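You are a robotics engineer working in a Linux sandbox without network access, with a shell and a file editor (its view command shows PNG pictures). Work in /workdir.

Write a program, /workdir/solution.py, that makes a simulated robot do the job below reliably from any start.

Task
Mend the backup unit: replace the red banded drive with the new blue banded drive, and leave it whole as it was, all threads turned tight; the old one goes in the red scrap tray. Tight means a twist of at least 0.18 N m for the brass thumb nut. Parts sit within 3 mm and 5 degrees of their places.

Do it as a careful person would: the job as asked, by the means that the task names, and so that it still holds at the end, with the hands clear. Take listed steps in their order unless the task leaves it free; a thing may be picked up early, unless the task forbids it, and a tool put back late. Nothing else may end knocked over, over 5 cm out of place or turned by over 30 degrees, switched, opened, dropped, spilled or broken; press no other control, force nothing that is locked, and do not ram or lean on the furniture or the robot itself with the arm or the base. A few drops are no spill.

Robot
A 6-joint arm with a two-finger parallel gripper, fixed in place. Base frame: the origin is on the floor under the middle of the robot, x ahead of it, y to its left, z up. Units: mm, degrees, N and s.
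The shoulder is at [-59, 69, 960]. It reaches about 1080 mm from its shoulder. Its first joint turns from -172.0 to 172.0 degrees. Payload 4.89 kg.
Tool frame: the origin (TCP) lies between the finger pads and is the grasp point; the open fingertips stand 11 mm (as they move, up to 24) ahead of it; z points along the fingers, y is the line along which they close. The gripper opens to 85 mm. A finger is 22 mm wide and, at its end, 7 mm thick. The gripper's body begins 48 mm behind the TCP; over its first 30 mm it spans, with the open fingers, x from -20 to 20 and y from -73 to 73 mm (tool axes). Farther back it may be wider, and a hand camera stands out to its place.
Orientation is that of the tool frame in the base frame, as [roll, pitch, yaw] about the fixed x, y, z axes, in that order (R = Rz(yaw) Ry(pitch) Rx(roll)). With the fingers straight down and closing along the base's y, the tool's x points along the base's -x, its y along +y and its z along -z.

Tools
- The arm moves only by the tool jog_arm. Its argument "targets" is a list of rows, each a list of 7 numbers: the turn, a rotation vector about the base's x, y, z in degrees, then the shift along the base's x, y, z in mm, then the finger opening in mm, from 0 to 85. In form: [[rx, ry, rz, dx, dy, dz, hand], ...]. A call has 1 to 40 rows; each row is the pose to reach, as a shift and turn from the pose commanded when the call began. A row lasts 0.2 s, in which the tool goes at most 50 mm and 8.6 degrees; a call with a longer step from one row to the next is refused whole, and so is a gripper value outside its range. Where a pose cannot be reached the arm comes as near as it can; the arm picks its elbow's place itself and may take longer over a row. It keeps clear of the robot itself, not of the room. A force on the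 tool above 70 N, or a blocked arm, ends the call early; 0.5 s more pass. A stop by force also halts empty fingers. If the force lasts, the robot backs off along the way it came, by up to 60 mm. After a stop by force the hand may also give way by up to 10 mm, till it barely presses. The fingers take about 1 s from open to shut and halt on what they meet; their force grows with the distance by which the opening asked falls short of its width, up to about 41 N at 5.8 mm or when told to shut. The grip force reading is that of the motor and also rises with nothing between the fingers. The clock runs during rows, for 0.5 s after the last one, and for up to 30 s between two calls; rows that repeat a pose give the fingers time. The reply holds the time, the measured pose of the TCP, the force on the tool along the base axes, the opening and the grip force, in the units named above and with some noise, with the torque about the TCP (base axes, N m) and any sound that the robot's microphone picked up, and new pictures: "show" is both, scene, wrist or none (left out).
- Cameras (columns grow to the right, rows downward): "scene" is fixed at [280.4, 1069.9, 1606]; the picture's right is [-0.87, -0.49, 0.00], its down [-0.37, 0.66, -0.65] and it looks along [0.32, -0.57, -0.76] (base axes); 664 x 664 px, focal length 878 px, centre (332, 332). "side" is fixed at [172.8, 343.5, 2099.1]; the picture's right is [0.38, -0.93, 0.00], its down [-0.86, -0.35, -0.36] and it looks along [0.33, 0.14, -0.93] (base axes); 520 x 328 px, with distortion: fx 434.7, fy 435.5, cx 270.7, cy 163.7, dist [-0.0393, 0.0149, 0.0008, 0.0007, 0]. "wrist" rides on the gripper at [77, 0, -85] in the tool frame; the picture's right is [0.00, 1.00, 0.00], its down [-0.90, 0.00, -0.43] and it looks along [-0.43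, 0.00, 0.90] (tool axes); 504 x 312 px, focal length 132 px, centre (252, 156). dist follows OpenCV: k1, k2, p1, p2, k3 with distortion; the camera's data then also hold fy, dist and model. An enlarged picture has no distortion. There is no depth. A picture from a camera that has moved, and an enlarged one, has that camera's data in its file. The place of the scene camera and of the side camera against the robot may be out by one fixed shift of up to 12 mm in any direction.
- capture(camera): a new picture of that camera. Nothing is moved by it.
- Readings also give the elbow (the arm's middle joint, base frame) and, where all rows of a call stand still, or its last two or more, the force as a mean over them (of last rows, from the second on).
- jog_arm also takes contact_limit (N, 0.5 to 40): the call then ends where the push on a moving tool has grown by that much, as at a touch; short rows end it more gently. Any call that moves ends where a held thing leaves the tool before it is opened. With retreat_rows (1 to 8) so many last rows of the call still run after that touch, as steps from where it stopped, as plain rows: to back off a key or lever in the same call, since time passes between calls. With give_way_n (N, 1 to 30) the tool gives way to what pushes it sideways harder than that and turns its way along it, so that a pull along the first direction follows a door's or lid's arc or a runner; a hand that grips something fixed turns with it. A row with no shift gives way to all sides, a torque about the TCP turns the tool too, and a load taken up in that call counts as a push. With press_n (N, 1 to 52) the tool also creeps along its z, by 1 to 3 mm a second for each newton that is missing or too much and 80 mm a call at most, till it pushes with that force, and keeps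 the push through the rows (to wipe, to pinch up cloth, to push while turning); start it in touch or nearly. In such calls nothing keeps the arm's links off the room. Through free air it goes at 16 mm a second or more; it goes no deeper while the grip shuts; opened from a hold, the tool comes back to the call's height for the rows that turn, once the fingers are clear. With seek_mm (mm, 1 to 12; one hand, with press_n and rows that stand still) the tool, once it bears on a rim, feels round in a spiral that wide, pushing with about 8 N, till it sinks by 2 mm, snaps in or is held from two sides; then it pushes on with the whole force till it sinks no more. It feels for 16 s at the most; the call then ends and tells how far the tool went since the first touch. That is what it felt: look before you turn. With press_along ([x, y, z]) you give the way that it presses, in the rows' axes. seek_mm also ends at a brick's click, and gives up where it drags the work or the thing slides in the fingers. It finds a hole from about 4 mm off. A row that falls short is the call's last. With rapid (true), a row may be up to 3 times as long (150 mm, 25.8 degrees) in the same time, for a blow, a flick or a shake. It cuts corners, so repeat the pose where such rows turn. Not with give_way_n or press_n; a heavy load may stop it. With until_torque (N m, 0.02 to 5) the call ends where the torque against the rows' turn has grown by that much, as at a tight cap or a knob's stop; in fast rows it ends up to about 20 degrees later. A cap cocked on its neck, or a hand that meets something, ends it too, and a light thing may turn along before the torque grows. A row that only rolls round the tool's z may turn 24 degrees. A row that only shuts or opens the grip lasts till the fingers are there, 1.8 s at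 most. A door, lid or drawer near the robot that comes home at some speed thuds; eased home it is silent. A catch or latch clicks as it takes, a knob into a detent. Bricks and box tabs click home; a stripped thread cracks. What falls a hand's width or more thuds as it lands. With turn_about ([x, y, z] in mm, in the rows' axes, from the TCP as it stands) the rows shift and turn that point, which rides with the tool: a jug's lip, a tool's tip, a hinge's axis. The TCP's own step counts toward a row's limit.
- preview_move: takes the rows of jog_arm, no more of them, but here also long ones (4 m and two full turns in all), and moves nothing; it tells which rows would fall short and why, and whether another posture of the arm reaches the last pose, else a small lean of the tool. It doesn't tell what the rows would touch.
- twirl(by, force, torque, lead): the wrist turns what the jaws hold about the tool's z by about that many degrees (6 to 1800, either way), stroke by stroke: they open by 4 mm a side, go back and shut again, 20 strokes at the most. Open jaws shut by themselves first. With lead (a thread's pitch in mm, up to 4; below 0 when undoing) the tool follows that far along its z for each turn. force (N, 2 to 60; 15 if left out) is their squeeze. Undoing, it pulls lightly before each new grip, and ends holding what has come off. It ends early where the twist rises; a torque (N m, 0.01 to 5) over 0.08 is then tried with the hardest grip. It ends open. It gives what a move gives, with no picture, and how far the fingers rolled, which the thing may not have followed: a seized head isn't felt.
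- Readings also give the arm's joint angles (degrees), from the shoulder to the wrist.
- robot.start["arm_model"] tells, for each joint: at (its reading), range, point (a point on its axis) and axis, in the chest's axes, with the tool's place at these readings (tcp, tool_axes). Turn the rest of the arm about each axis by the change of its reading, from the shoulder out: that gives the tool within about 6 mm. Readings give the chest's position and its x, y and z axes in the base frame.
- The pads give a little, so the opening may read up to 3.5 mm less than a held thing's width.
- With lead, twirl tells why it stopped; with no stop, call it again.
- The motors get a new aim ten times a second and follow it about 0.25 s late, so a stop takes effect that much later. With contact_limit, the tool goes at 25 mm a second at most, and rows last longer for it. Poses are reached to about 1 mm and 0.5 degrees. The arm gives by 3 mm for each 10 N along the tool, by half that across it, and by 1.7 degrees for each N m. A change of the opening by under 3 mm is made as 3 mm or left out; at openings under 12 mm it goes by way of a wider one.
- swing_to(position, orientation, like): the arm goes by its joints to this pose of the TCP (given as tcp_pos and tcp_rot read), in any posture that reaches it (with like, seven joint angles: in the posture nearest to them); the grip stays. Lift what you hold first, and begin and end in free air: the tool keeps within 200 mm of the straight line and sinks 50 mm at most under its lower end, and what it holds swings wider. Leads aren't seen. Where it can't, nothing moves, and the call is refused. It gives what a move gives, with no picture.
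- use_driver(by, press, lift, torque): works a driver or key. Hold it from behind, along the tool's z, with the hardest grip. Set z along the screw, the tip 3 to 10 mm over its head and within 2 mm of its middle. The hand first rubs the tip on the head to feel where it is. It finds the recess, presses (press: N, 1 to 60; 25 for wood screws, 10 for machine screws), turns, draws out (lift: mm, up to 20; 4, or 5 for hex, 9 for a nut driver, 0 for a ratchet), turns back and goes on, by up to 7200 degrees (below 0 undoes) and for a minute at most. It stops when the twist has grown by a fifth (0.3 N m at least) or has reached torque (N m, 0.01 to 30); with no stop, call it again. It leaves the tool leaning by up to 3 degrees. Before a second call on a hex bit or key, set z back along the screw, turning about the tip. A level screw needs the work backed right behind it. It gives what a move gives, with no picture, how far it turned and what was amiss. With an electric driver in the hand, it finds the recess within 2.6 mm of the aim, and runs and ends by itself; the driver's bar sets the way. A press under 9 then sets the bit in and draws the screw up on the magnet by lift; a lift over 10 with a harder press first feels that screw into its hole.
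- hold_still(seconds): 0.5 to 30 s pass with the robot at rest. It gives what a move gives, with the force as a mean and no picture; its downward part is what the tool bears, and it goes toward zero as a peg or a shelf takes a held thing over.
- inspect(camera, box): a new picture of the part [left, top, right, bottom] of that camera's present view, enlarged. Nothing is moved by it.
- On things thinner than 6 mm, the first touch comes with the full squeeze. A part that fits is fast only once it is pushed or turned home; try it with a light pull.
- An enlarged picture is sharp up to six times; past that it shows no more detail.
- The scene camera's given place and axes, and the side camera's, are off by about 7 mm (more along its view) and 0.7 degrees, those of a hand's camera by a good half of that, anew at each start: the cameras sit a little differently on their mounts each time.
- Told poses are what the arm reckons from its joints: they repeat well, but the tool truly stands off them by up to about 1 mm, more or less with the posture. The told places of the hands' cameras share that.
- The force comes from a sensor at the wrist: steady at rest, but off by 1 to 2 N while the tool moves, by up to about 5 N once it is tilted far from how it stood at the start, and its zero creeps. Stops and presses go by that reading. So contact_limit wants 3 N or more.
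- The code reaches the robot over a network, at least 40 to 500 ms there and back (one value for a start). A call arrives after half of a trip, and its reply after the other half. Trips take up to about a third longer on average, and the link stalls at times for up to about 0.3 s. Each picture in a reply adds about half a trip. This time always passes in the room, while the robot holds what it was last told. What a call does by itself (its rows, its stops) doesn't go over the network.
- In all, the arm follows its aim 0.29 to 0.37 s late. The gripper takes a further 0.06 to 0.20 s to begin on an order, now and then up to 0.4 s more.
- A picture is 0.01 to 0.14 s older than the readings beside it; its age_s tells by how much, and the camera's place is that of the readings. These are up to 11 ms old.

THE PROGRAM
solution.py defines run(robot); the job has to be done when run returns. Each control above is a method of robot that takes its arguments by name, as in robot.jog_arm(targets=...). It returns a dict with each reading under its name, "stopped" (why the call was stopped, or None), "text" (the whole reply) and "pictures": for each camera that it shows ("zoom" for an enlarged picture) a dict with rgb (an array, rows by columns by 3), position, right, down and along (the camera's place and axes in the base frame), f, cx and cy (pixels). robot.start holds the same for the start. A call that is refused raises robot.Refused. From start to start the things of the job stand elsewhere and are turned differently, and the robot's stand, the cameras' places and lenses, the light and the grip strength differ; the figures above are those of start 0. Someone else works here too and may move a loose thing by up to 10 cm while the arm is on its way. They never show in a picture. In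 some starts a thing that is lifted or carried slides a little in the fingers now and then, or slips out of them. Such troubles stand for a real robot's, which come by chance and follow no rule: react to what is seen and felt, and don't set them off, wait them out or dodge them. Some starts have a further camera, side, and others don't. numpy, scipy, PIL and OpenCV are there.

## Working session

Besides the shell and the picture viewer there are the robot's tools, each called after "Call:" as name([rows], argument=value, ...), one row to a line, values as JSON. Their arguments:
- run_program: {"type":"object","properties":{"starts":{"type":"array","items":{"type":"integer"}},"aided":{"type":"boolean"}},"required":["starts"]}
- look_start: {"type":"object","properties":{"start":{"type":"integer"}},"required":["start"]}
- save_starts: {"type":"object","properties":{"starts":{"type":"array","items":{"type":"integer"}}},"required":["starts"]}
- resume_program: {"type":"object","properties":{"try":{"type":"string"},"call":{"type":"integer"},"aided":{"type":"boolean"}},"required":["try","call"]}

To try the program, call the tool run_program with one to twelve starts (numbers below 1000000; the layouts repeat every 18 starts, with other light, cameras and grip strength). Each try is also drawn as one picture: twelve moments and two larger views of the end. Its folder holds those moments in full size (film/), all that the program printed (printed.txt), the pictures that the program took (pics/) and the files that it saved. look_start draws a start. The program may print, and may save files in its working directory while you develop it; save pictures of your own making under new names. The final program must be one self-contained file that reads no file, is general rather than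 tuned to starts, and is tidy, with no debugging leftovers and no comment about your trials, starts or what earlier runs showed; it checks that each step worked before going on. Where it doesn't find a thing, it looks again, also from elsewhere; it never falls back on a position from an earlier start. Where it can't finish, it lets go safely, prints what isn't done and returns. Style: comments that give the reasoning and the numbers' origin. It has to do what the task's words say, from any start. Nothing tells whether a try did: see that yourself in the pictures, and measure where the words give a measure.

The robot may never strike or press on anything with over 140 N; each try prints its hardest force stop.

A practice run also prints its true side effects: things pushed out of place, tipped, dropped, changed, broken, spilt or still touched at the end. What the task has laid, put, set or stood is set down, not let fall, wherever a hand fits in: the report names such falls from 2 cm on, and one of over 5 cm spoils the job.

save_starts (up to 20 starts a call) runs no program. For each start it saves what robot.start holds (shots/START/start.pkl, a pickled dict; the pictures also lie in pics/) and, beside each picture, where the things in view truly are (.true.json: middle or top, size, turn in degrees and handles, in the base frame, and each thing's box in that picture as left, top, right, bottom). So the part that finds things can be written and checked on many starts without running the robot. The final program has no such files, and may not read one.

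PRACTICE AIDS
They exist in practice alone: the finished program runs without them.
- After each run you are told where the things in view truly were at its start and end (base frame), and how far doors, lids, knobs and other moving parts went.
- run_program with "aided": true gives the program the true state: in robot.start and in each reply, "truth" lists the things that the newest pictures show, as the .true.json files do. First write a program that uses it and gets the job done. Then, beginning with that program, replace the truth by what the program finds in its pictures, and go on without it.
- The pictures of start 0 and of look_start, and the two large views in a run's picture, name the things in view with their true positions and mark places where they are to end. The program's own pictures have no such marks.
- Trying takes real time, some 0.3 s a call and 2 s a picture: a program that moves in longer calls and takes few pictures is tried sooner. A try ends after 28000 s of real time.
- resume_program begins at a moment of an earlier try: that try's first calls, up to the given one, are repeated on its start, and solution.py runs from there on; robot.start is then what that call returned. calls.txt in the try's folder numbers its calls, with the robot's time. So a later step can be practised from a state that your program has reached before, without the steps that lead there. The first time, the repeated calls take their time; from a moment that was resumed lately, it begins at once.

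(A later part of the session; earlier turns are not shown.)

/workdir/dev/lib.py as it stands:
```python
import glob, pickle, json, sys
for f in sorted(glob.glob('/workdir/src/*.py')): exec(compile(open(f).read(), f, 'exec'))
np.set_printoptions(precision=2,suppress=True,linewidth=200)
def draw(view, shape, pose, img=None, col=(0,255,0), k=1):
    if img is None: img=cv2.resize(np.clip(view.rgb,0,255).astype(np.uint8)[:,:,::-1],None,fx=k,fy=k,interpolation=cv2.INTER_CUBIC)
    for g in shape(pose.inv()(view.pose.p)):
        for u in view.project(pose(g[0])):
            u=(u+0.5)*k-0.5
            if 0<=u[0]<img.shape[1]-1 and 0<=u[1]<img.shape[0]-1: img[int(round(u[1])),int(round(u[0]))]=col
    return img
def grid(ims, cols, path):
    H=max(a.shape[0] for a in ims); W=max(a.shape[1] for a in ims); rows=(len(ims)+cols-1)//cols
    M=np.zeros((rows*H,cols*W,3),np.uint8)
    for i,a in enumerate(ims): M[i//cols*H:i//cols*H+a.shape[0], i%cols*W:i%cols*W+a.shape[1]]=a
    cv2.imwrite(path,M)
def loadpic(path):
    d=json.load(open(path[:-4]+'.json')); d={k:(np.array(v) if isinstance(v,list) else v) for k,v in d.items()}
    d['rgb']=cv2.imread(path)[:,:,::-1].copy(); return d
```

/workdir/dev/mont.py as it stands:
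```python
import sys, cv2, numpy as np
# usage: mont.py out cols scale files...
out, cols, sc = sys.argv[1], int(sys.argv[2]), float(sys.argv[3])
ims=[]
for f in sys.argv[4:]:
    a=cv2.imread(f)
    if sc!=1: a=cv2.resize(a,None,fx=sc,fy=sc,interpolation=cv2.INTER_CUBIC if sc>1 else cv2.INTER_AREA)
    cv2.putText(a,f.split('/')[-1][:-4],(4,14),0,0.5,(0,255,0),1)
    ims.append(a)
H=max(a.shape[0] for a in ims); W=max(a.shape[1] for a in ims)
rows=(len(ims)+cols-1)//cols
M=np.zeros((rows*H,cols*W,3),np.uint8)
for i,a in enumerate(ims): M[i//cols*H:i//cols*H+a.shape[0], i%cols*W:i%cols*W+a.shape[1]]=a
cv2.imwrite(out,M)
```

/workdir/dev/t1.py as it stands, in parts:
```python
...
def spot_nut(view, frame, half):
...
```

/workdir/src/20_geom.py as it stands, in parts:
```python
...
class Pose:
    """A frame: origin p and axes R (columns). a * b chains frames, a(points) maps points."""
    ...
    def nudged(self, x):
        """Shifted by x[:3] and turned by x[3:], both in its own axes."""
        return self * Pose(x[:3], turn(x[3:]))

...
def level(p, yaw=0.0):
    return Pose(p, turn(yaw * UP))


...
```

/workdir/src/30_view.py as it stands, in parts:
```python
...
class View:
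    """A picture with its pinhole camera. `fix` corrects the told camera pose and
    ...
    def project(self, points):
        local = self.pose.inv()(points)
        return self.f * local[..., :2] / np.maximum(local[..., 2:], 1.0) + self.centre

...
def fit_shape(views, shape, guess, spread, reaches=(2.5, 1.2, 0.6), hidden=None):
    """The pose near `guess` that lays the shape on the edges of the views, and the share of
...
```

```bash
cd /workdir; cat > dev/t2.py <<'EOF'
exec(open('/workdir/dev/t1.py').read().split("ims=[]")[0])
import os
OBS={}
if os.path.exists('dev/obs.pkl'): OBS=pickle.load(open('dev/obs.pkl','rb'))
for s in (4,5,10,16,7,2):
    c,D=pickle.load(open(f'runs/009_start{s}/cal.pkl','rb')); obs=[]
    wide=[p for t,p,q,R in D if t=='wide'][0]
    for t,p,q,R in D:
        if not t.startswith('nut'): continue
        sg=int(t.split()[-1]); v=View(p)
        if (s,t) not in OBS:
            g,score=spot_nut(v,level(c+[0,62*sg,893]),15)
            g,sh=fit_shape([v],hole,g,(3,3,3,0,0,0),(1.0,0.6,0.4))
            OBS[s,t]=v.project(g.p)
        obs.append((sg,v,(OBS[s,t]-v.centre)/v.f,q,R,t))
    print(s,wide['f'],wide['cx'],wide['cy'],[k for k in wide if k!='rgb'])
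    mount=np.mean([R.T@(v.told.p-q) for _,v,_,q,R,_ in obs],0)
    for mode in ('cam','tcp'):
      for name,use in (('none',[0,0,0,0]),('f',[1,0,0,0]),('f+pp',[1,1,1,0]),('k1',[0,0,0,1]),('f+k1',[1,0,0,1])):
        use=np.array(use)
        def res(x):
            fix=Pose().nudged(x[:6]); out=[]; k=x[12:]*use
            for sg,v,u,q,R,t in obs:
                pose=(v.told if mode=='cam' else Pose(q+R@mount,v.told.R))*fix
                P=x[6:9] if sg<0 else x[9:12]
                l=pose.inv()(P); n=l[:2]/l[2]
                out+=list((n*(1+k[0]+k[3]*(n@n))+k[1:3]-u)*l[2])
            return np.array(out+list(0.05*x[:3]/4)+list(0.05*x[3:6]/0.4)+list(x[12:]*0.5))
        r=least_squares(res,np.r_[np.zeros(6),c+[0,-62,893],c+[0,62,893],0,0,0,0])
        print('  ',mode,'%5s'%name,r.x[:6],r.x[6:9]-c-[0,-62,893],r.x[9:12]-c-[0,62,893],r.x[12:]*100,'rms %.3f max %.2f'%(np.sqrt(np.mean(r.fun[:-10]**2)),np.abs(r.fun[:-10]).max()))
pickle.dump(OBS,open('dev/obs.pkl','wb'))
EOF
python3 dev/t2.py
```

```text
4 131.5 252.0 156.0 ['position', 'right', 'down', 'along', 'f', 'cx', 'cy', 'age_s']
   cam  none [ 4.21  5.33 12.01  0.48  0.08 -0.16] [-0.32  4.27  3.73] [ 0.1  -6.64  3.42] [0. 0. 0. 0.] rms 0.096 max 0.22
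   cam     f [ 4.3   4.54  8.7   0.36  0.07 -0.16] [-0.3   3.25  2.68] [ 0.09 -5.69  2.46] [1.35 0.   0.   0.  ] rms 0.086 max 0.19
   cam  f+pp [ 4.36  4.34  7.46  0.26  0.15 -0.2 ] [-0.27  2.78  2.23] [ 0.07 -5.21  1.98] [1.68 0.17 0.23 0.  ] rms 0.085 max 0.18
   cam    k1 [ 4.21  5.3  11.96  0.48  0.08 -0.16] [-0.32  4.23  3.69] [ 0.1  -6.6   3.37] [ 0.    0.    0.   -0.07] rms 0.096 max 0.22
   cam  f+k1 [ 4.31  4.36  8.29  0.36  0.07 -0.17] [-0.3   2.97  2.4 ] [ 0.09 -5.41  2.16] [ 1.41 -0.    0.   -0.41] rms 0.086 max 0.18
   tcp  none [  6.37  -1.18 -11.24   0.18  -0.25   0.13] [-0.81 -7.55 -5.4 ] [ 0.67  7.38 -5.56] [0. 0. 0. 0.] rms 0.243 max 0.92
   tcp     f [ 6.23 -0.02 -6.63  0.29 -0.25  0.14] [-0.82 -5.89 -3.78] [ 0.67  5.8  -4.04] [-1.31  0.    0.    0.  ] rms 0.237 max 0.91
   tcp  f+pp [ 5.62  1.31 -0.88  0.45 -1.09  0.46] [-1.11 -2.95 -1.22] [ 0.91  2.76 -1.29] [-1.82 -1.79 -0.44  0.  ] rms 0.194 max 0.55
   tcp    k1 [  6.37  -1.39 -11.58   0.19  -0.24   0.12] [-0.81 -7.9  -5.77] [ 0.67  7.73 -5.96] [ 0.    0.    0.   -0.59] rms 0.242 max 0.91
   tcp  f+k1 [ 6.23 -0.17 -6.97  0.29 -0.24  0.14] [-0.82 -6.13 -4.03] [ 0.67  6.03 -4.3 ] [-1.25  0.    0.   -0.29] rms 0.237 max 0.91
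5 131.5 252.0 156.0 ['position', 'right', 'down', 'along', 'f', 'cx', 'cy', 'age_s']
   cam  none [-2.95 -1.74 -0.28 -0.06 -0.09 -0.65] [ 0.34 -3.11 -2.29] [-0.29  1.75 -2.78] [0. 0. 0. 0.] rms 0.166 max 0.38
   cam     f [-2.95 -1.78 -0.33 -0.06 -0.09 -0.64] [ 0.34 -3.21 -2.36] [-0.29  1.86 -2.86] [-0.1  0.   0.   0. ] rms 0.166 max 0.38
   cam  f+pp [-3.17 -2.11 -1.26 -0.01 -0.47 -0.51] [ 0.21 -3.77 -2.8 ] [-0.19  2.37 -3.22] [-0.15 -0.83 -0.13  0.  ] rms 0.154 max 0.36
   cam    k1 [-2.96 -1.84 -0.52 -0.06 -0.09 -0.65] [ 0.34 -3.27 -2.44] [-0.29  1.91 -2.94] [-0.   0.   0.  -0.1] rms 0.166 max 0.38
   cam  f+k1 [-2.96 -1.85 -0.52 -0.06 -0.09 -0.64] [ 0.34 -3.33 -2.48] [-0.29  1.98 -2.98] [-0.09  0.    0.   -0.08] rms 0.166 max 0.39
   tcp  none [-3.07 -1.42  1.54 -0.3   0.   -0.57] [-0.17 -1.18 -0.6 ] [-0.62  1.02 -0.72] [0. 0. 0. 0.] rms 0.104 max 0.22
   tcp     f [-3.07 -1.48  1.45 -0.29 -0.   -0.56] [-0.18 -1.34 -0.72] [-0.62  1.19 -0.84] [-0.14  0.    0.    0.  ] rms 0.104 max 0.23
   tcp  f+pp [-3.18 -2.04 -1.29 -0.5  -0.06 -0.56] [-0.18 -2.43 -1.74] [-0.63  2.27 -1.9 ] [ 0.54 -0.14  0.44  0.  ] rms 0.098 max 0.21
   tcp    k1 [-3.14 -2.26 -0.53 -0.29 -0.   -0.58] [-0.16 -2.61 -1.91] [-0.64  2.47 -2.08] [ 0.    0.    0.   -0.86] rms 0.099 max 0.20
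   tcp  f+k1 [-3.14 -2.26 -0.53 -0.29 -0.   -0.58] [-0.16 -2.6  -1.9 ] [-0.65  2.45 -2.08] [ 0.01  0.    0.   -0.87] rms 0.099 max 0.20
10 131.5 252.0 156.0 ['position', 'right', 'down', 'along', 'f', 'cx', 'cy', 'age_s']
   cam  none [ 5.83 -4.37  0.12  0.06  0.31  0.31] [ 0.06 -0.25 -0.07] [ 0.37 -1.41 -0.04] [0. 0. 0. 0.] rms 0.104 max 0.29
   cam     f [ 5.75 -3.77  2.24  0.08  0.3   0.32] [0.04 0.64 0.73] [ 0.38 -2.28  0.74] [-0.42  0.    0.    0.  ] rms 0.103 max 0.28
   cam  f+pp [ 5.64 -3.13  4.86  0.19  0.2   0.37] [-0.02  1.8   1.76] [ 0.41 -3.44  1.8 ] [-0.86 -0.2  -0.25  0.  ] rms 0.101 max 0.27
   cam    k1 [ 5.82 -4.28  0.33  0.06  0.3   0.31] [ 0.06 -0.1   0.07] [ 0.37 -1.56  0.11] [0.   0.   0.   0.16] rms 0.104 max 0.29
   cam  f+k1 [ 5.73 -3.44  3.18  0.08  0.29  0.33] [0.03 1.15 1.2 ] [ 0.38 -2.79  1.22] [-0.53  0.    0.    0.3 ] rms 0.103 max 0.28
   tcp  none [ 5.95  0.36 11.59  0.08  0.06  0.82] [-0.51  7.35  6.61] [ 0.82 -7.63  6.79] [0. 0. 0. 0.] rms 0.128 max 0.23
   tcp     f [ 6.21 -1.66  4.45  0.    0.08  0.76] [-0.44  4.37  3.94] [ 0.81 -4.74  4.2 ] [1.51 0.   0.   0.  ] rms 0.122 max 0.25
   tcp  f+pp [ 6.19 -1.68  4.18 -0.05  0.03  0.77] [-0.45  4.32  3.87] [ 0.81 -4.68  4.13] [ 1.67 -0.1   0.1   0.  ] rms 0.122 max 0.25
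   tcp    k1 [ 5.95  0.4  11.68  0.08  0.06  0.82] [-0.51  7.42  6.68] [ 0.82 -7.7   6.86] [0.   0.   0.   0.08] rms 0.128 max 0.23
   tcp  f+k1 [ 6.24 -2.01  3.46  0.01  0.09  0.74] [-0.43  3.83  3.44] [ 0.8  -4.2   3.69] [ 1.62  0.    0.   -0.35] rms 0.121 max 0.26
16 131.5 252.0 156.0 ['position', 'right', 'down', 'along', 'f', 'cx', 'cy', 'age_s']
   cam  none [ 1.22  4.68  9.99  0.22  0.18 -0.42] [0.73 8.93 6.15] [ 0.22 -8.    6.39] [0. 0. 0. 0.] rms 0.131 max 0.29
   cam     f [ 1.21  4.69  9.94  0.21  0.18 -0.42] [0.74 9.   6.19] [ 0.22 -8.08  6.44] [0.15 0.   0.   0.  ] rms 0.131 max 0.29
   cam  f+pp [ 1.21  3.95  6.37 -0.01 -0.03 -0.36] [0.69 7.52 4.9 ] [ 0.26 -6.62  5.16] [ 0.82 -0.44  0.43  0.  ] rms 0.128 max 0.27
   cam    k1 [ 1.26  4.24  8.74  0.22  0.17 -0.42] [0.73 8.14 5.46] [ 0.22 -7.22  5.68] [ 0.    0.    0.   -0.69] rms 0.131 max 0.28
   cam  f+k1 [ 1.25  4.2   8.48  0.2   0.18 -0.42] [0.74 8.18 5.44] [ 0.22 -7.26  5.67] [ 0.29  0.    0.   -0.78] rms 0.130 max 0.29
   tcp  none [ 2.06  2.04 -2.82  0.17 -0.05 -0.05] [-0.49  2.74  2.69] [-0.21 -2.1   3.22] [0. 0. 0. 0.] rms 0.093 max 0.18
   tcp     f [ 2.08  2.01 -2.58  0.21 -0.06 -0.04] [-0.51  2.48  2.56] [-0.21 -1.82  3.05] [-0.55  0.    0.    0.  ] rms 0.091 max 0.18
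   tcp  f+pp [ 2.05  1.73 -3.13  0.28 -0.21  0.01] [-0.57  2.    2.22] [-0.16 -1.36  2.75] [-0.79 -0.31 -0.17  0.  ] rms 0.088 max 0.20
   tcp    k1 [ 2.04  2.28 -2.14  0.17 -0.05 -0.05] [-0.49  3.16  3.06] [-0.21 -2.52  3.6 ] [0.   0.   0.   0.35] rms 0.092 max 0.20
   tcp  f+k1 [ 2.06  2.38 -1.47  0.21 -0.06 -0.04] [-0.51  3.1   3.13] [-0.2  -2.44  3.63] [-0.65 -0.    0.    0.54] rms 0.090 max 0.21
7 131.5 252.0 156.0 ['position', 'right', 'down', 'along', 'f', 'cx', 'cy', 'age_s']
   cam  none [ 1.65 -6.55 -5.25 -0.01 -0.1  -0.13] [-0.6  -3.41 -4.14] [-0.88  6.25 -4.18] [0. 0. 0. 0.] rms 0.135 max 0.33
   cam     f [ 1.66 -7.43 -8.4  -0.1  -0.09 -0.14] [-0.58 -4.43 -5.18] [-0.89  7.24 -5.14] [1.02 0.   0.   0.  ] rms 0.128 max 0.32
   cam  f+pp [ 1.56 -7.14 -7.54 -0.1  -0.25 -0.08] [-0.64 -3.94 -4.75] [-0.84  6.72 -4.69] [ 1.02 -0.36 -0.02  0.  ] rms 0.126 max 0.34
   cam    k1 [ 1.65 -6.56 -5.27 -0.01 -0.1  -0.13] [-0.6  -3.43 -4.16] [-0.88  6.26 -4.2 ] [ 0.    0.    0.   -0.04] rms 0.135 max 0.33
   cam  f+k1 [ 1.65 -7.6  -8.8  -0.1  -0.09 -0.14] [-0.57 -4.66 -5.42] [-0.89  7.48 -5.41] [ 1.11  0.    0.   -0.31] rms 0.127 max 0.31
   tcp  none [ 1.02 -5.49 -5.83  0.09  0.07 -0.21] [ 0.01 -3.91 -2.81] [-0.56  5.09 -2.75] [0. 0. 0. 0.] rms 0.133 max 0.27
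   tcp     f [ 1.02 -6.16 -8.23  0.02  0.07 -0.22] [ 0.02 -4.69 -3.6 ] [-0.57  5.85 -3.49] [0.78 0.   0.   0.  ] rms 0.128 max 0.27
   tcp  f+pp [  1.2   -6.84 -10.45  -0.03   0.39  -0.33] [ 0.14 -5.85 -4.62] [-0.67  7.07 -4.57] [0.91 0.71 0.11 0.  ] rms 0.115 max 0.22
   tcp    k1 [ 1.01 -5.56 -5.92  0.09  0.07 -0.22] [ 0.01 -4.03 -2.94] [-0.57  5.21 -2.9 ] [ 0.    0.    0.   -0.25] rms 0.132 max 0.27
   tcp  f+k1 [ 1.01 -6.42 -8.83  0.02  0.08 -0.22] [ 0.04 -5.04 -3.97] [-0.58  6.2  -3.89] [ 0.92  0.    0.   -0.47] rms 0.126 max 0.26
2 131.5 252.0 156.0 ['position', 'right', 'down', 'along', 'f', 'cx', 'cy', 'age_s']
   cam  none [-1.09  6.13  0.99  0.2   0.4   0.08] [-1.08  0.81 -0.34] [-0.73  0.22 -0.16] [0. 0. 0. 0.] rms 0.065 max 0.18
   cam     f [-1.07  6.28  1.72  0.22  0.39  0.08] [-1.09  0.99 -0.14] [-0.73  0.05  0.02] [-0.32  0.    0.    0.  ] rms 0.064 max 0.16
   cam  f+pp [-1.12  6.08  0.18  0.08  0.37  0.08] [-1.08  0.48 -0.63] [-0.73  0.57 -0.49] [ 0.17 -0.07  0.3   0.  ] rms 0.061 max 0.15
   cam    k1 [-1.12  5.85  0.19  0.2   0.4   0.07] [-1.07  0.25 -0.85] [-0.74  0.79 -0.69] [-0.    0.    0.   -0.53] rms 0.064 max 0.17
   cam  f+k1 [-1.1   6.01  0.91  0.22  0.4   0.07] [-1.08  0.49 -0.6 ] [-0.74  0.56 -0.46] [-0.26  0.    0.   -0.44] rms 0.063 max 0.15
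   tcp  none [-1.26  4.83 -3.58 -0.01  0.44 -0.37] [ 0.26 -1.49 -1.65] [-0.38  2.69 -1.34] [0. 0. 0. 0.] rms 0.114 max 0.19
   tcp     f [-1.12  5.78  1.1   0.12  0.41 -0.36] [ 0.21 -0.26 -0.32] [-0.36  1.54 -0.17] [-1.9  0.   0.   0. ] rms 0.083 max 0.21
   tcp  f+pp [-1.32  5.92  1.09  0.    0.02 -0.23] [ 0.1   0.06 -0.12] [-0.26  1.17  0.09] [-1.46 -0.85  0.21  0.  ] rms 0.055 max 0.13
   tcp    k1 [-1.32  4.19 -5.39 -0.    0.45 -0.39] [ 0.28 -2.75 -2.81] [-0.4   3.97 -2.54] [ 0.    0.    0.   -1.11] rms 0.109 max 0.20
   tcp  f+k1 [-1.15  5.48  0.18  0.12  0.42 -0.36] [ 0.22 -0.83 -0.85] [-0.37  2.12 -0.71] [-1.82  0.    0.   -0.46] rms 0.082 max 0.21
```

```bash
cd /workdir; cat > dev/t2.py <<'EOF'
exec(open('/workdir/dev/t1.py').read().split("ims=[]")[0])
import os
OBS=pickle.load(open('dev/obs.pkl','rb'))
for s in (4,5,10,16,7,2):
    c,D=pickle.load(open(f'runs/009_start{s}/cal.pkl','rb')); obs=[]
    for t,p,q,R in D:
        if not t.startswith('nut'): continue
        sg=int(t.split()[-1]); v=View(p)
        obs.append((sg,v,(OBS[s,t]-v.centre)/v.f,q,R,t))
    print(s)
    mount=np.mean([R.T@(v.told.p-q) for _,v,_,q,R,_ in obs],0)
    print('  mount',mount, 'b per view',[ (v.told.p-q-R@np.array([77,0,-83.5])).round(1).tolist() for _,v,_,q,R,_ in obs[::2]])
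    for mode in ('cam','tcp'):
      for sub in ('all','upright','two'):
       for name,use in (('none',[0,0,0,0]),('f',[1,0,0,0])):
        use=np.array(use)
        O=[o for o in obs if sub=='all' or (o[5].split()[2]=='0' and (sub=='upright' or o[5].split()[1] in ('90','270')))]
        def res(x):
            fix=Pose().nudged(x[:6]); out=[]; k=x[10:]*use
            for sg,v,u,q,R,t in O:
                pose=(v.told if mode=='cam' else Pose(q+R@mount,v.told.R))*fix
                P=level(x[6:9],x[9])([0,62*sg,0])
                l=pose.inv()(P); n=l[:2]/l[2]
                out+=list((n*(1+k[0]+k[3]*(n@n))+k[1:3]-u)*l[2])
            return np.array(out+list(0.15*x[:3]/4)+list(0.15*x[3:6]/0.4)+list(x[10:]*5))
        r=least_squares(res,np.r_[np.zeros(6),c+[0,0,893],0,0,0,0,0])
        print('  ',mode,'%7s %5s'%(sub,name),r.x[:6],r.x[6:9]-c-[0,0,893],'%.2f'%r.x[9],r.x[10:11]*100,'rms %.3f max %.2f'%(np.sqrt(np.mean(r.fun[:-10]**2)),np.abs(r.fun[:-10]).max()))
EOF
python3 dev/t2.py
```

```text
4
  mount [ 76.9    0.04 -83.17] b per view [[0.2, -1.4, -0.2], [0.1, -1.5, -0.4], [0.3, -1.9, -0.7], [-0.4, -0.9, -1.2], [-0.7, -1.1, -0.8], [-0.0, -0.8, -0.4], [-0.1, -1.1, -0.5]]
   cam     all  none [ 4.59  2.31  2.76  0.37  0.09 -0.09] [-0.15 -1.24 -1.05] -0.27 [0.] rms 0.121 max 0.24
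   cam     all     f [ 4.61  2.01  0.62  0.26  0.08 -0.12] [-0.13 -1.26 -1.27] -0.24 [1.64] rms 0.101 max 0.25
   cam upright  none [ 4.87  2.93  1.34  0.34  0.   -0.07] [-0.1  -1.27  0.7 ] -0.29 [0.] rms 0.076 max 0.17
   cam upright     f [ 4.88  2.57  1.07  0.29 -0.   -0.07] [-0.1  -1.27  0.1 ] -0.29 [0.55] rms 0.077 max 0.15
   cam     two  none [ 4.52  2.16  1.03 -0.05  0.13 -0.01] [-0.15 -1.29  1.69] -0.28 [0.] rms 0.048 max 0.07
   cam     two     f [ 4.51  1.85  0.89 -0.04  0.13 -0.01] [-0.15 -1.3   0.79] -0.28 [0.62] rms 0.048 max 0.07
   tcp     all  none [ 5.75  2.53  1.54  0.16 -0.27  0.13] [-0.03 -0.1   0.77] -0.61 [0.] rms 0.250 max 0.90
   tcp     all     f [ 5.73  2.73  2.9   0.23 -0.26  0.14] [-0.05 -0.09  0.91] -0.63 [-1.04] rms 0.244 max 0.90
   tcp upright  none [ 5.4   3.1   0.99  0.28 -0.21 -0.16] [-0.13 -0.06  1.27] -0.24 [0.] rms 0.100 max 0.19
   tcp upright     f [ 5.37  3.65  1.4   0.36 -0.2  -0.17] [-0.13 -0.06  2.19] -0.24 [-0.85] rms 0.091 max 0.19
   tcp     two  none [ 4.56  2.35  1.12 -0.06  0.13 -0.01] [-0.18 -0.11  1.79] -0.28 [0.] rms 0.044 max 0.06
   tcp     two     f [ 4.56  2.02  0.96 -0.05  0.13 -0.01] [-0.19 -0.12  0.8 ] -0.28 [0.69] rms 0.044 max 0.06
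5
  mount [ 76.9   -0.22 -83.63] b per view [[0.5, -0.6, -0.2], [0.2, -0.8, 0.6], [0.3, -1.1, 0.2], [0.4, -0.6, -0.0], [0.9, -0.9, -0.1], [0.5, -0.3, -0.1], [0.4, -0.6, 0.1]]
   cam     all  none [-2.76 -0.55  3.86 -0.1  -0.12 -0.52] [ 0.02 -0.74 -0.54] 0.18 [0.] rms 0.188 max 0.35
   cam     all     f [-2.79 -0.67  3.09 -0.14 -0.11 -0.53] [ 0.03 -0.75 -0.62] 0.19 [0.6] rms 0.186 max 0.35
   cam upright  none [-2.39  1.17  0.87  0.04 -0.25 -0.06] [-0.03 -0.78  2.74] -0.37 [0.] rms 0.158 max 0.36
   cam upright     f [-2.4  -0.39  0.56 -0.12 -0.24 -0.06] [-0.04 -0.78 -0.11] -0.37 [1.97] rms 0.144 max 0.27
   cam     two  none [-2.89  1.08  0.52 -0.01 -0.06  0.01] [ 0.06 -0.71  3.05] -0.34 [0.] rms 0.139 max 0.23
   cam     two     f [-2.89  0.98  0.47 -0.01 -0.06  0.01] [ 0.06 -0.71  2.77] -0.34 [0.2] rms 0.139 max 0.23
   tcp     all  none [-2.93 -0.77  3.38 -0.28 -0.03 -0.49] [-0.4  -0.09  0.27] 0.13 [0.] rms 0.107 max 0.23
   tcp     all     f [-2.93 -0.79  3.3  -0.28 -0.03 -0.5 ] [-0.4  -0.09  0.26] 0.13 [0.06] rms 0.107 max 0.22
   tcp upright  none [-2.31  0.18  0.84 -0.39 -0.24 -0.08] [-0.37 -0.11  3.29] -0.36 [0.] rms 0.097 max 0.16
   tcp upright     f [-2.3   0.78  0.95 -0.33 -0.24 -0.08] [-0.37 -0.11  4.37] -0.37 [-0.75] rms 0.095 max 0.19
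   tcp     two  none [-2.78  1.17  0.56 -0.03 -0.07  0.01] [-0.29 -0.05  2.98] -0.34 [0.] rms 0.044 max 0.07
   tcp     two     f [-2.78  1.01  0.49 -0.02 -0.07  0.01] [-0.29 -0.05  2.52] -0.35 [0.31] rms 0.045 max 0.07
10
  mount [ 76.85  -0.05 -83.73] b per view [[0.4, -0.8, 0.1], [0.2, -0.6, 0.1], [-0.3, -1.3, 0.2], [0.0, -0.5, 0.1], [-0.1, -1.0, 0.1], [-0.1, -0.4, 0.1], [-0.4, -0.9, 0.1]]
   cam     all  none [ 5.85 -4.69 -0.93  0.07  0.31  0.27] [ 0.22 -0.83 -0.53] -0.11 [0.] rms 0.105 max 0.30
   cam     all     f [ 5.85 -4.63 -0.49  0.09  0.32  0.28] [ 0.22 -0.83 -0.49] -0.12 [-0.32] rms 0.104 max 0.29
   cam upright  none [ 5.41 -4.31 -2.54 -0.07  0.45  0.14] [ 0.23 -0.82  1.4 ] 0.06 [0.] rms 0.109 max 0.21
   cam upright     f [ 5.4  -3.73 -2.1   0.    0.45  0.14] [ 0.23 -0.82  2.37] 0.06 [-0.88] rms 0.108 max 0.19
   cam     two  none [ 6.15 -4.21 -2.    0.08  0.17 -0.01] [ 0.36 -0.8   0.55] 0.06 [0.] rms 0.014 max 0.02
   cam     two     f [ 6.15 -3.51 -1.67  0.07  0.16 -0.01] [ 0.37 -0.8   2.59] 0.05 [-1.35] rms 0.012 max 0.02
   tcp     all  none [ 6.36 -3.98 -1.8   0.16  0.19  0.59] [ 0.21 -0.15  0.47] -0.45 [0.] rms 0.144 max 0.34
   tcp     all     f [ 6.39 -4.17 -3.31  0.1   0.18  0.57] [ 0.22 -0.16  0.34] -0.43 [1.11] rms 0.136 max 0.30
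   tcp upright  none [ 5.66 -4.34 -1.67  0.07  0.41  0.09] [ 0.21 -0.16  0.47] 0.11 [0.] rms 0.152 max 0.30
   tcp upright     f [ 5.68 -5.26 -2.35 -0.05  0.4   0.09] [ 0.2  -0.16 -1.06] 0.11 [1.38] rms 0.142 max 0.24
   tcp     two  none [ 6.32 -4.27 -2.03  0.09  0.17 -0.01] [ 0.31 -0.33  0.69] 0.07 [0.] rms 0.015 max 0.02
   tcp     two     f [ 6.33 -3.57 -1.7   0.07  0.17 -0.01] [ 0.31 -0.33  2.75] 0.05 [-1.36] rms 0.013 max 0.02
16
  mount [ 76.83   0.06 -83.34] b per view [[1.0, 0.2, -0.2], [1.1, -0.1, -0.1], [0.5, -0.5, -0.3], [0.2, 0.2, -0.2], [0.7, -0.3, -0.2], [0.9, 0.3, -0.3], [0.6, 0.0, 0.1]]
   cam     all  none [ 1.76  0.31 -5.95  0.22  0.08 -0.35] [ 0.44  0.5  -0.54] 0.17 [0.] rms 0.159 max 0.36
   cam     all     f [ 1.77  0.43 -4.97  0.26  0.08 -0.33] [ 0.43  0.51 -0.45] 0.16 [-0.69] rms 0.158 max 0.33
   cam upright  none [ 2.18 -1.47 -3.69 -0.04 -0.07 -0.03] [ 0.5   0.49 -2.83] -0.18 [0.] rms 0.134 max 0.24
   cam upright     f [ 2.17 -1.12 -3.29  0.   -0.07 -0.02] [ 0.5   0.49 -2.28] -0.18 [-0.58] rms 0.134 max 0.23
   cam     two  none [ 1.88 -2.45 -1.17  0.05  0.05 -0.  ] [ 0.61  0.4  -5.83] -0.16 [0.] rms 0.034 max 0.04
   cam     two     f [ 1.88 -2.02 -0.97  0.04  0.05 -0.  ] [ 0.61  0.4  -4.6 ] -0.16 [-0.79] rms 0.034 max 0.04
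   tcp     all  none [ 2.14  0.95 -7.4   0.22 -0.05 -0.13] [-0.35  0.39  1.04] -0.08 [0.] rms 0.135 max 0.31
   tcp     all     f [ 2.16  1.19 -5.39  0.3  -0.06 -0.1 ] [-0.37  0.41  1.22] -0.11 [-1.42] rms 0.125 max 0.26
   tcp upright  none [ 2.19 -1.89 -2.42  0.01 -0.07 -0.06] [-0.4   0.43 -4.28] -0.13 [0.] rms 0.097 max 0.16
   tcp upright     f [ 2.19 -1.71 -2.21  0.03 -0.07 -0.06] [-0.4   0.43 -3.98] -0.13 [-0.31] rms 0.098 max 0.17
   tcp     two  none [ 1.92 -2.42 -1.15  0.05  0.05 -0.  ] [-0.37  0.37 -5.76] -0.16 [0.] rms 0.073 max 0.11
   tcp     two     f [ 1.92 -1.97 -0.94  0.04  0.05 -0.  ] [-0.37  0.37 -4.45] -0.16 [-0.85] rms 0.073 max 0.11
7
  mount [ 76.94   0.07 -83.46] b per view [[-0.3, 0.8, -0.1], [-0.7, 0.6, -0.1], [-0.5, 0.2, -0.1], [-0.9, 0.8, 0.2], [-0.2, 0.7, 0.0], [-0.4, 0.9, -0.2], [-0.7, 0.7, 0.1]]
   cam     all  none [ 1.52 -3.58  2.94  0.01 -0.1  -0.14] [-0.74  1.37 -0.11] 0.12 [0.] rms 0.141 max 0.35
   cam     all     f [ 1.51 -3.75  1.81 -0.05 -0.1  -0.15] [-0.73  1.35 -0.23] 0.14 [0.87] rms 0.137 max 0.34
   cam upright  none [ 0.99 -1.26 -2.01  0.02  0.07  0.04] [-0.72  1.33  5.34] -0.08 [0.] rms 0.116 max 0.25
   cam upright     f [ 1.01 -2.93 -2.04 -0.13  0.06  0.03] [-0.74  1.34  2.25] -0.08 [1.94] rms 0.095 max 0.20
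   cam     two  none [ 1.15 -1.86 -0.98  0.05  0.02 -0.01] [-0.73  1.25  3.97] -0.09 [0.] rms 0.091 max 0.13
   cam     two     f [ 1.15 -1.46 -0.79  0.04  0.02 -0.01] [-0.73  1.25  5.12] -0.10 [-0.79] rms 0.091 max 0.13
   tcp     all  none [ 0.95 -2.71  1.81  0.12  0.06 -0.22] [-0.28  0.55  0.99] 0.25 [0.] rms 0.138 max 0.30
   tcp     all     f [ 0.94 -2.82  1.13  0.09  0.06 -0.23] [-0.27  0.55  0.92] 0.26 [0.53] rms 0.136 max 0.29
   tcp upright  none [ 0.7  -1.06 -1.61  0.14  0.14  0.07] [-0.23  0.57  4.83] -0.07 [0.] rms 0.120 max 0.26
   tcp upright     f [ 0.73 -3.08 -1.65 -0.05  0.13  0.06] [-0.25  0.58  1.1 ] -0.06 [2.34] rms 0.093 max 0.24
   tcp     two  none [ 0.97 -1.76 -0.92  0.06  0.01 -0.  ] [-0.27  0.52  4.03] -0.03 [0.] rms 0.080 max 0.10
   tcp     two     f [ 0.97 -1.45 -0.78  0.05  0.01 -0.  ] [-0.27  0.51  4.92] -0.03 [-0.61] rms 0.080 max 0.10
2
  mount [ 78.06   0.   -83.11] b per view [[-1.8, -0.3, -0.4], [-0.8, 0.9, -0.3], [-0.5, 0.5, -0.0], [-1.7, -0.3, -1.0], [-0.9, -0.8, -0.9], [-1.0, -0.9, -0.4], [0.3, -0.1, -0.4]]
   cam     all  none [-1.01  5.99  0.49  0.2   0.37  0.06] [-0.91  0.55 -0.49] -0.16 [0.] rms 0.073 max 0.18
   cam     all     f [-0.99  6.06  1.04  0.22  0.36  0.07] [-0.91  0.55 -0.43] -0.17 [-0.41] rms 0.070 max 0.17
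   cam upright  none [-0.87  4.87  2.27  0.06  0.32  0.16] [-0.92  0.55 -2.28] -0.26 [0.] rms 0.048 max 0.07
   cam upright     f [-0.87  4.98  2.31  0.07  0.32  0.16] [-0.92  0.55 -2.09] -0.26 [-0.14] rms 0.047 max 0.08
   cam     two  none [-0.03  4.56  2.17 -0.1  -0.   -0.  ] [-0.95  0.59 -1.85] -0.27 [0.] rms 0.018 max 0.03
   cam     two     f [-0.04  3.83  1.82 -0.09 -0.   -0.  ] [-0.94  0.59 -3.97] -0.27 [1.46] rms 0.016 max 0.02
   tcp     all  none [-1.04  5.86  0.13  0.01  0.38 -0.35] [-0.05  0.64  0.23] 0.24 [0.] rms 0.127 max 0.29
   tcp     all     f [-0.94  6.18  2.73  0.12  0.35 -0.32] [-0.08  0.66  0.49] 0.20 [-1.94] rms 0.088 max 0.19
   tcp upright  none [-0.44  4.42  2.49 -0.11  0.16  0.07] [-0.06  0.66 -2.35] -0.22 [0.] rms 0.115 max 0.23
   tcp upright     f [-0.42  5.62  2.99  0.02  0.16  0.07] [-0.06  0.66 -0.22] -0.21 [-1.63] rms 0.094 max 0.16
   tcp     two  none [ 0.07  4.71  2.24 -0.1  -0.   -0.  ] [-0.03  0.61 -1.9 ] -0.29 [0.] rms 0.039 max 0.05
   tcp     two     f [ 0.07  3.93  1.87 -0.08 -0.   -0.  ] [-0.02  0.61 -4.18] -0.29 [1.57] rms 0.037 max 0.05
```

```bash
cd /workdir; cat > dev/t3.py <<'EOF'
exec(open('/workdir/dev/lib.py').read())
ims=[]
for s in (4,10,2):
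    c,D=pickle.load(open(f'runs/009_start{s}/cal.pkl','rb'))
    for tag in ('wide','z2','lid 90'):
        ims.append([p for t,p,q,R in D if t==tag][0]['rgb'][:,:,::-1])
grid(ims,3,'dev/a.png')
ims=[]
for s in (0,4,7,11,12,15):
    st=pickle.load(open(f'shots/{s}/start.pkl','rb')); ims.append(st['pictures']['wrist']['rgb'][:,:,::-1])
grid(ims,3,'dev/b.png')
print({k:v for k,v in st.items() if k not in('pictures','text')})
for s in range(18):
    st=pickle.load(open(f'shots/{s}/start.pkl','rb')); print(s,st['tcp_pos'],st['chest position'],st['joint angles'],list(st['pictures']))
EOF
python3 dev/t3.py
```

```text
{'stopped': None, 't': 0.0, 'tcp_pos': [37.3, 559.0, 1089.7], 'tcp_rot': [-180.0, 0.0, 180.0], 'ft_force': [0.0, 0.0, 0.0], 'ft_torque': [0.0, 0.0, 0.0], 'grip_width': 85.1, 'grip_force': 0.1, 'joint angles': [78.5, 7.3, 0.0, 90.0, 97.3, 90.0, 78.4], 'elbow': [64.0, 55.1, 1382.2], 'chest position': [-0.2, -0.1, 960.0], 'chest axes': [[1.0, 0.0, 0.0], [0.0, 1.0, 0.0], [0.0, 0.0, 1.0]], 'arm_model': {'at': [78.45, 7.34, 0.0, 89.97, 97.34, 89.99, 78.44], 'range': [[-170.0, 170.0], [-95.0, 112.0], [0.0, 0.0], [2.0, 164.0], [-66.0, 273.0], [-170.0, 170.0], [-175.0, 175.0]], 'point': [[60.0, 0.0, 0.0], [-75.2, 27.6, 0.0], [-75.2, 27.6, 0.0], [64.0, 54.6, 421.5], [141.9, 435.5, 371.6], [17.4, 461.0, 371.6], [37.5, 559.0, 271.7]], 'axis': [[0.0, 0.0, 1.0], [-0.9798, 0.2002, 0.0], [0.0, 0.0, 0.0], [-0.9798, 0.2002, 0.0], [0.9798, -0.2002, 0.0], [-0.2002, -0.9798, -0.0004], [0.0, 0.0004, -1.0]], 'slides': [False, False, False, False, False, False, False], 'tcp': [37.4, 559.1, 129.6], 'tool_axes': [[-1.0, -0.0002, 0.0], [-0.0002, 1.0, 0.0004], [0.0, 0.0004, -1.0]]}}
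0 [177.0, 467.6, 1145.9] [0.2, -0.0, 959.8] [59.8, -3.9, 0.0, 93.3, 89.4, 90.0, 59.8] ['scene', 'wrist', 'side']
1 [46.7, 480.7, 1060.9] [-0.1, 0.0, 959.8] [75.4, -3.0, 0.0, 105.0, 102.2, 89.9, 75.3] ['scene', 'wrist', 'side']
2 [537.0, 339.1, 1127.7] [0.0, -0.1, 960.1] [22.1, 10.5, 0.0, 80.7, 91.3, 90.0, 22.1] ['scene', 'wrist', 'side']
3 [-1.2, 563.3, 1061.0] [0.1, -0.1, 960.2] [82.5, 9.0, 0.0, 92.3, 101.3, 90.0, 82.5] ['scene', 'wrist', 'side']
4 [92.6, 552.5, 1105.9] [-0.0, 0.2, 960.0] [72.6, 6.3, 0.0, 88.8, 95.1, 90.0, 72.6] ['scene', 'wrist', 'side']
5 [218.4, 389.7, 1049.0] [0.1, -0.2, 960.0] [49.3, -11.4, 0.0, 114.0, 102.6, 90.0, 49.3] ['scene', 'wrist', 'side']
6 [472.6, 411.9, 1088.8] [0.0, 0.0, 960.2] [31.7, 10.6, 0.0, 86.3, 96.8, 90.1, 31.7] ['scene', 'wrist', 'side']
7 [555.7, 71.0, 1062.1] [-0.1, 0.0, 960.0] [-7.2, -0.2, 0.0, 102.1, 102.1, 90.3, -7.0] ['scene', 'wrist', 'side']
8 [277.1, 526.9, 1103.3] [0.0, -0.2, 960.1] [54.0, 8.6, 0.0, 86.5, 95.1, 90.0, 53.9] ['scene', 'wrist', 'side']
9 [23.3, 560.2, 1135.3] [0.1, 0.1, 960.1] [79.9, 7.2, 0.0, 83.5, 90.6, 90.0, 79.9] ['scene', 'wrist', 'side']
10 [75.2, 430.3, 1147.4] [0.1, 0.1, 960.0] [69.8, -11.2, 0.0, 99.4, 88.2, 89.9, 69.9] ['scene', 'wrist', 'side']
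11 [550.2, 155.9, 1139.0] [0.1, -0.0, 960.0] [2.6, 0.6, 0.0, 90.0, 90.6, 90.0, 2.6] ['scene', 'wrist', 'side']
12 [346.0, 320.8, 1081.4] [0.3, -0.1, 959.9] [30.1, -10.8, 0.0, 108.7, 97.9, 90.0, 30.1] ['scene', 'wrist', 'side']
13 [143.0, 543.5, 1124.3] [-0.1, -0.0, 960.1] [67.2, 5.6, 0.0, 86.8, 92.4, 90.0, 67.2] ['scene', 'wrist', 'side']
14 [436.3, 270.4, 1123.6] [0.0, -0.0, 960.0] [18.9, -6.5, 0.0, 99.0, 92.6, 90.0, 18.8] ['scene', 'wrist', 'side']
15 [37.3, 559.0, 1089.7] [-0.2, -0.1, 960.0] [78.5, 7.3, 0.0, 90.0, 97.3, 90.0, 78.4] ['scene', 'wrist', 'side']
16 [207.6, 520.6, 1112.4] [-0.1, 0.2, 960.1] [59.8, 4.5, 0.0, 89.8, 94.3, 90.0, 59.8] ['scene', 'wrist', 'side']
17 [408.3, 270.3, 1048.4] [-0.0, -0.3, 959.9] [20.1, -8.3, 0.0, 111.6, 103.3, 90.0, 20.1] ['scene', 'wrist', 'side']
```

View /workdir/dev/a.png

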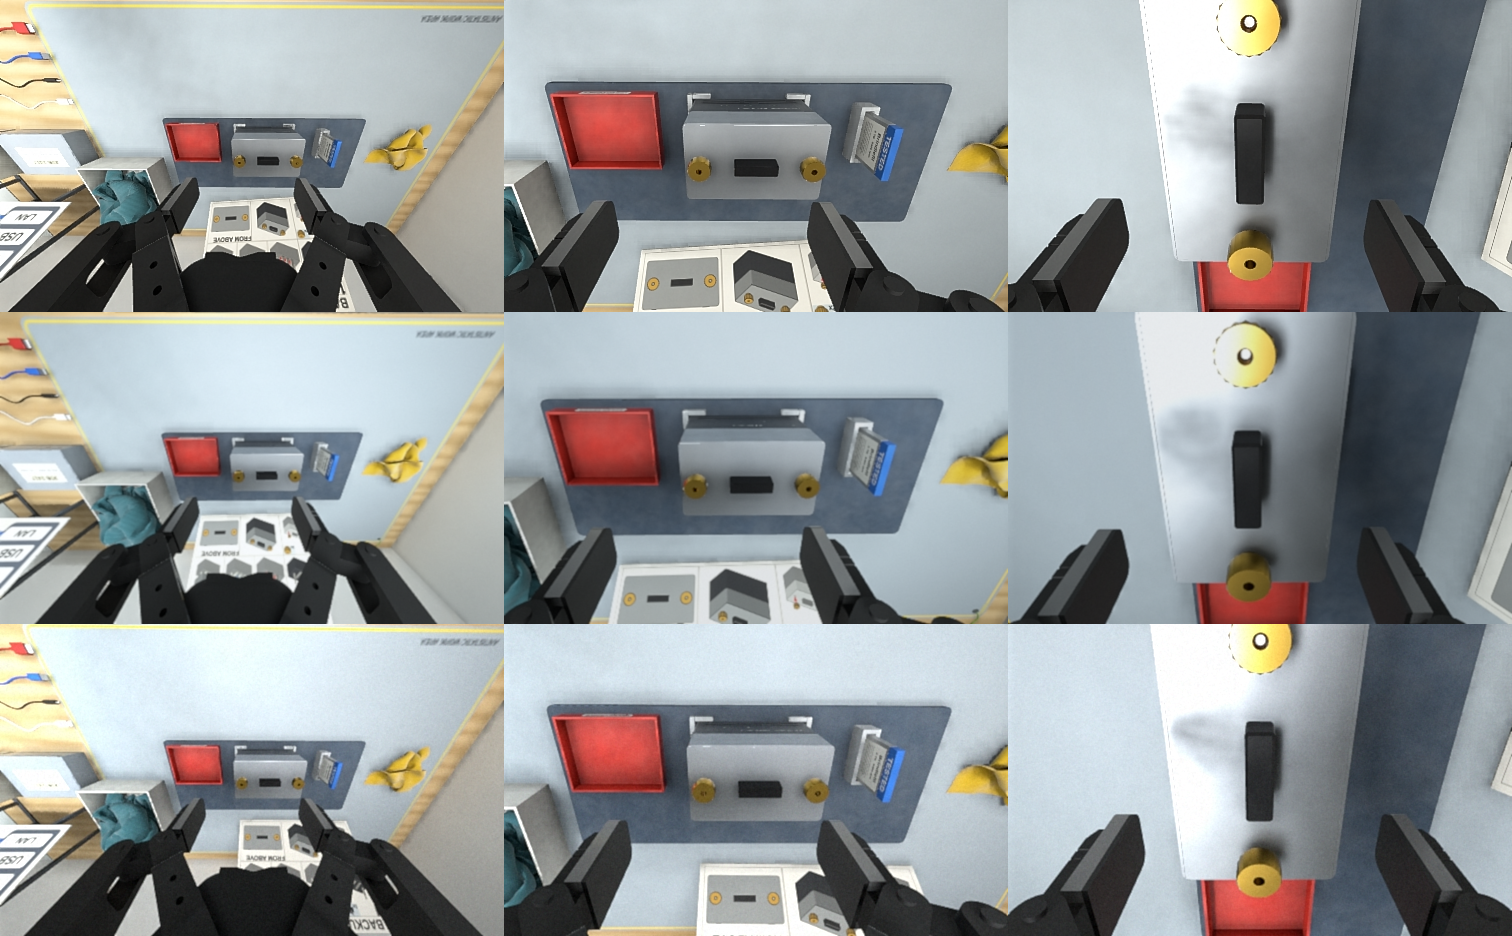

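View /workdir/dev/b.png

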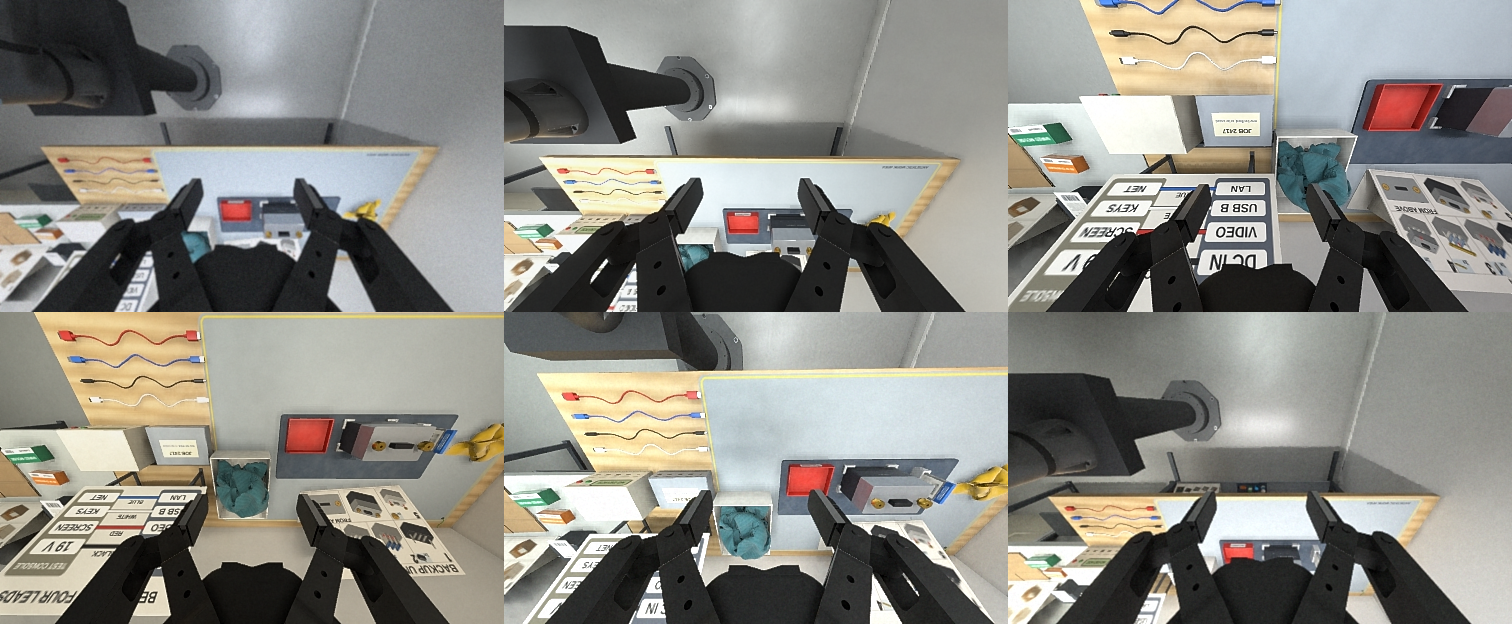

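```bash
cd /workdir; ls runs/007_start11/pics/*.png runs/008_start11/pics/*.png runs/006_start11/pics/*.png | xargs -n1 basename | tr '\n' ' '; python3 dev/mont.py dev/a.png 4 0.8 $(ls runs/007_start11/pics/*zoom*.png); python3 dev/mont.py dev/b.png 4 0.8 $(ls runs/008_start11/pics/*zoom*.png) $(ls runs/006_start11/pics/*zoom*.png)
```

```text
000_scene.png 000_side.png 000_wrist.png 029_zoom.png 037_zoom.png 066_zoom.png 073_zoom.png 077_zoom.png 082_zoom.png 090_zoom.png 091_wrist.png 092_zoom.png 093_zoom.png 097_zoom.png 098_zoom.png 099_zoom.png 100_zoom.png 115_zoom.png 118_zoom.png 119_zoom.png 126_zoom.png 130_zoom.png 132_zoom.png 142_zoom.png 146_scene.png 151_wrist.png 153_wrist.png 155_wrist.png 158_wrist.png 159_scene.png 162_wrist.png 165_zoom.png 168_zoom.png 172_zoom.png 179_zoom.png 183_zoom.png 193_wrist.png 196_wrist.png 201_zoom.png 204_zoom.png 214_zoom.png 215_zoom.png 219_zoom.png 222_zoom.png 228_zoom.png 229_zoom.png 234_zoom.png 239_zoom.png 252_zoom.png 255_wrist.png 257_wrist.png 260_wrist.png 295_wrist.png 308_zoom.png 311_wrist.png 313_wrist.png 317_wrist.png 345_wrist.png 
```

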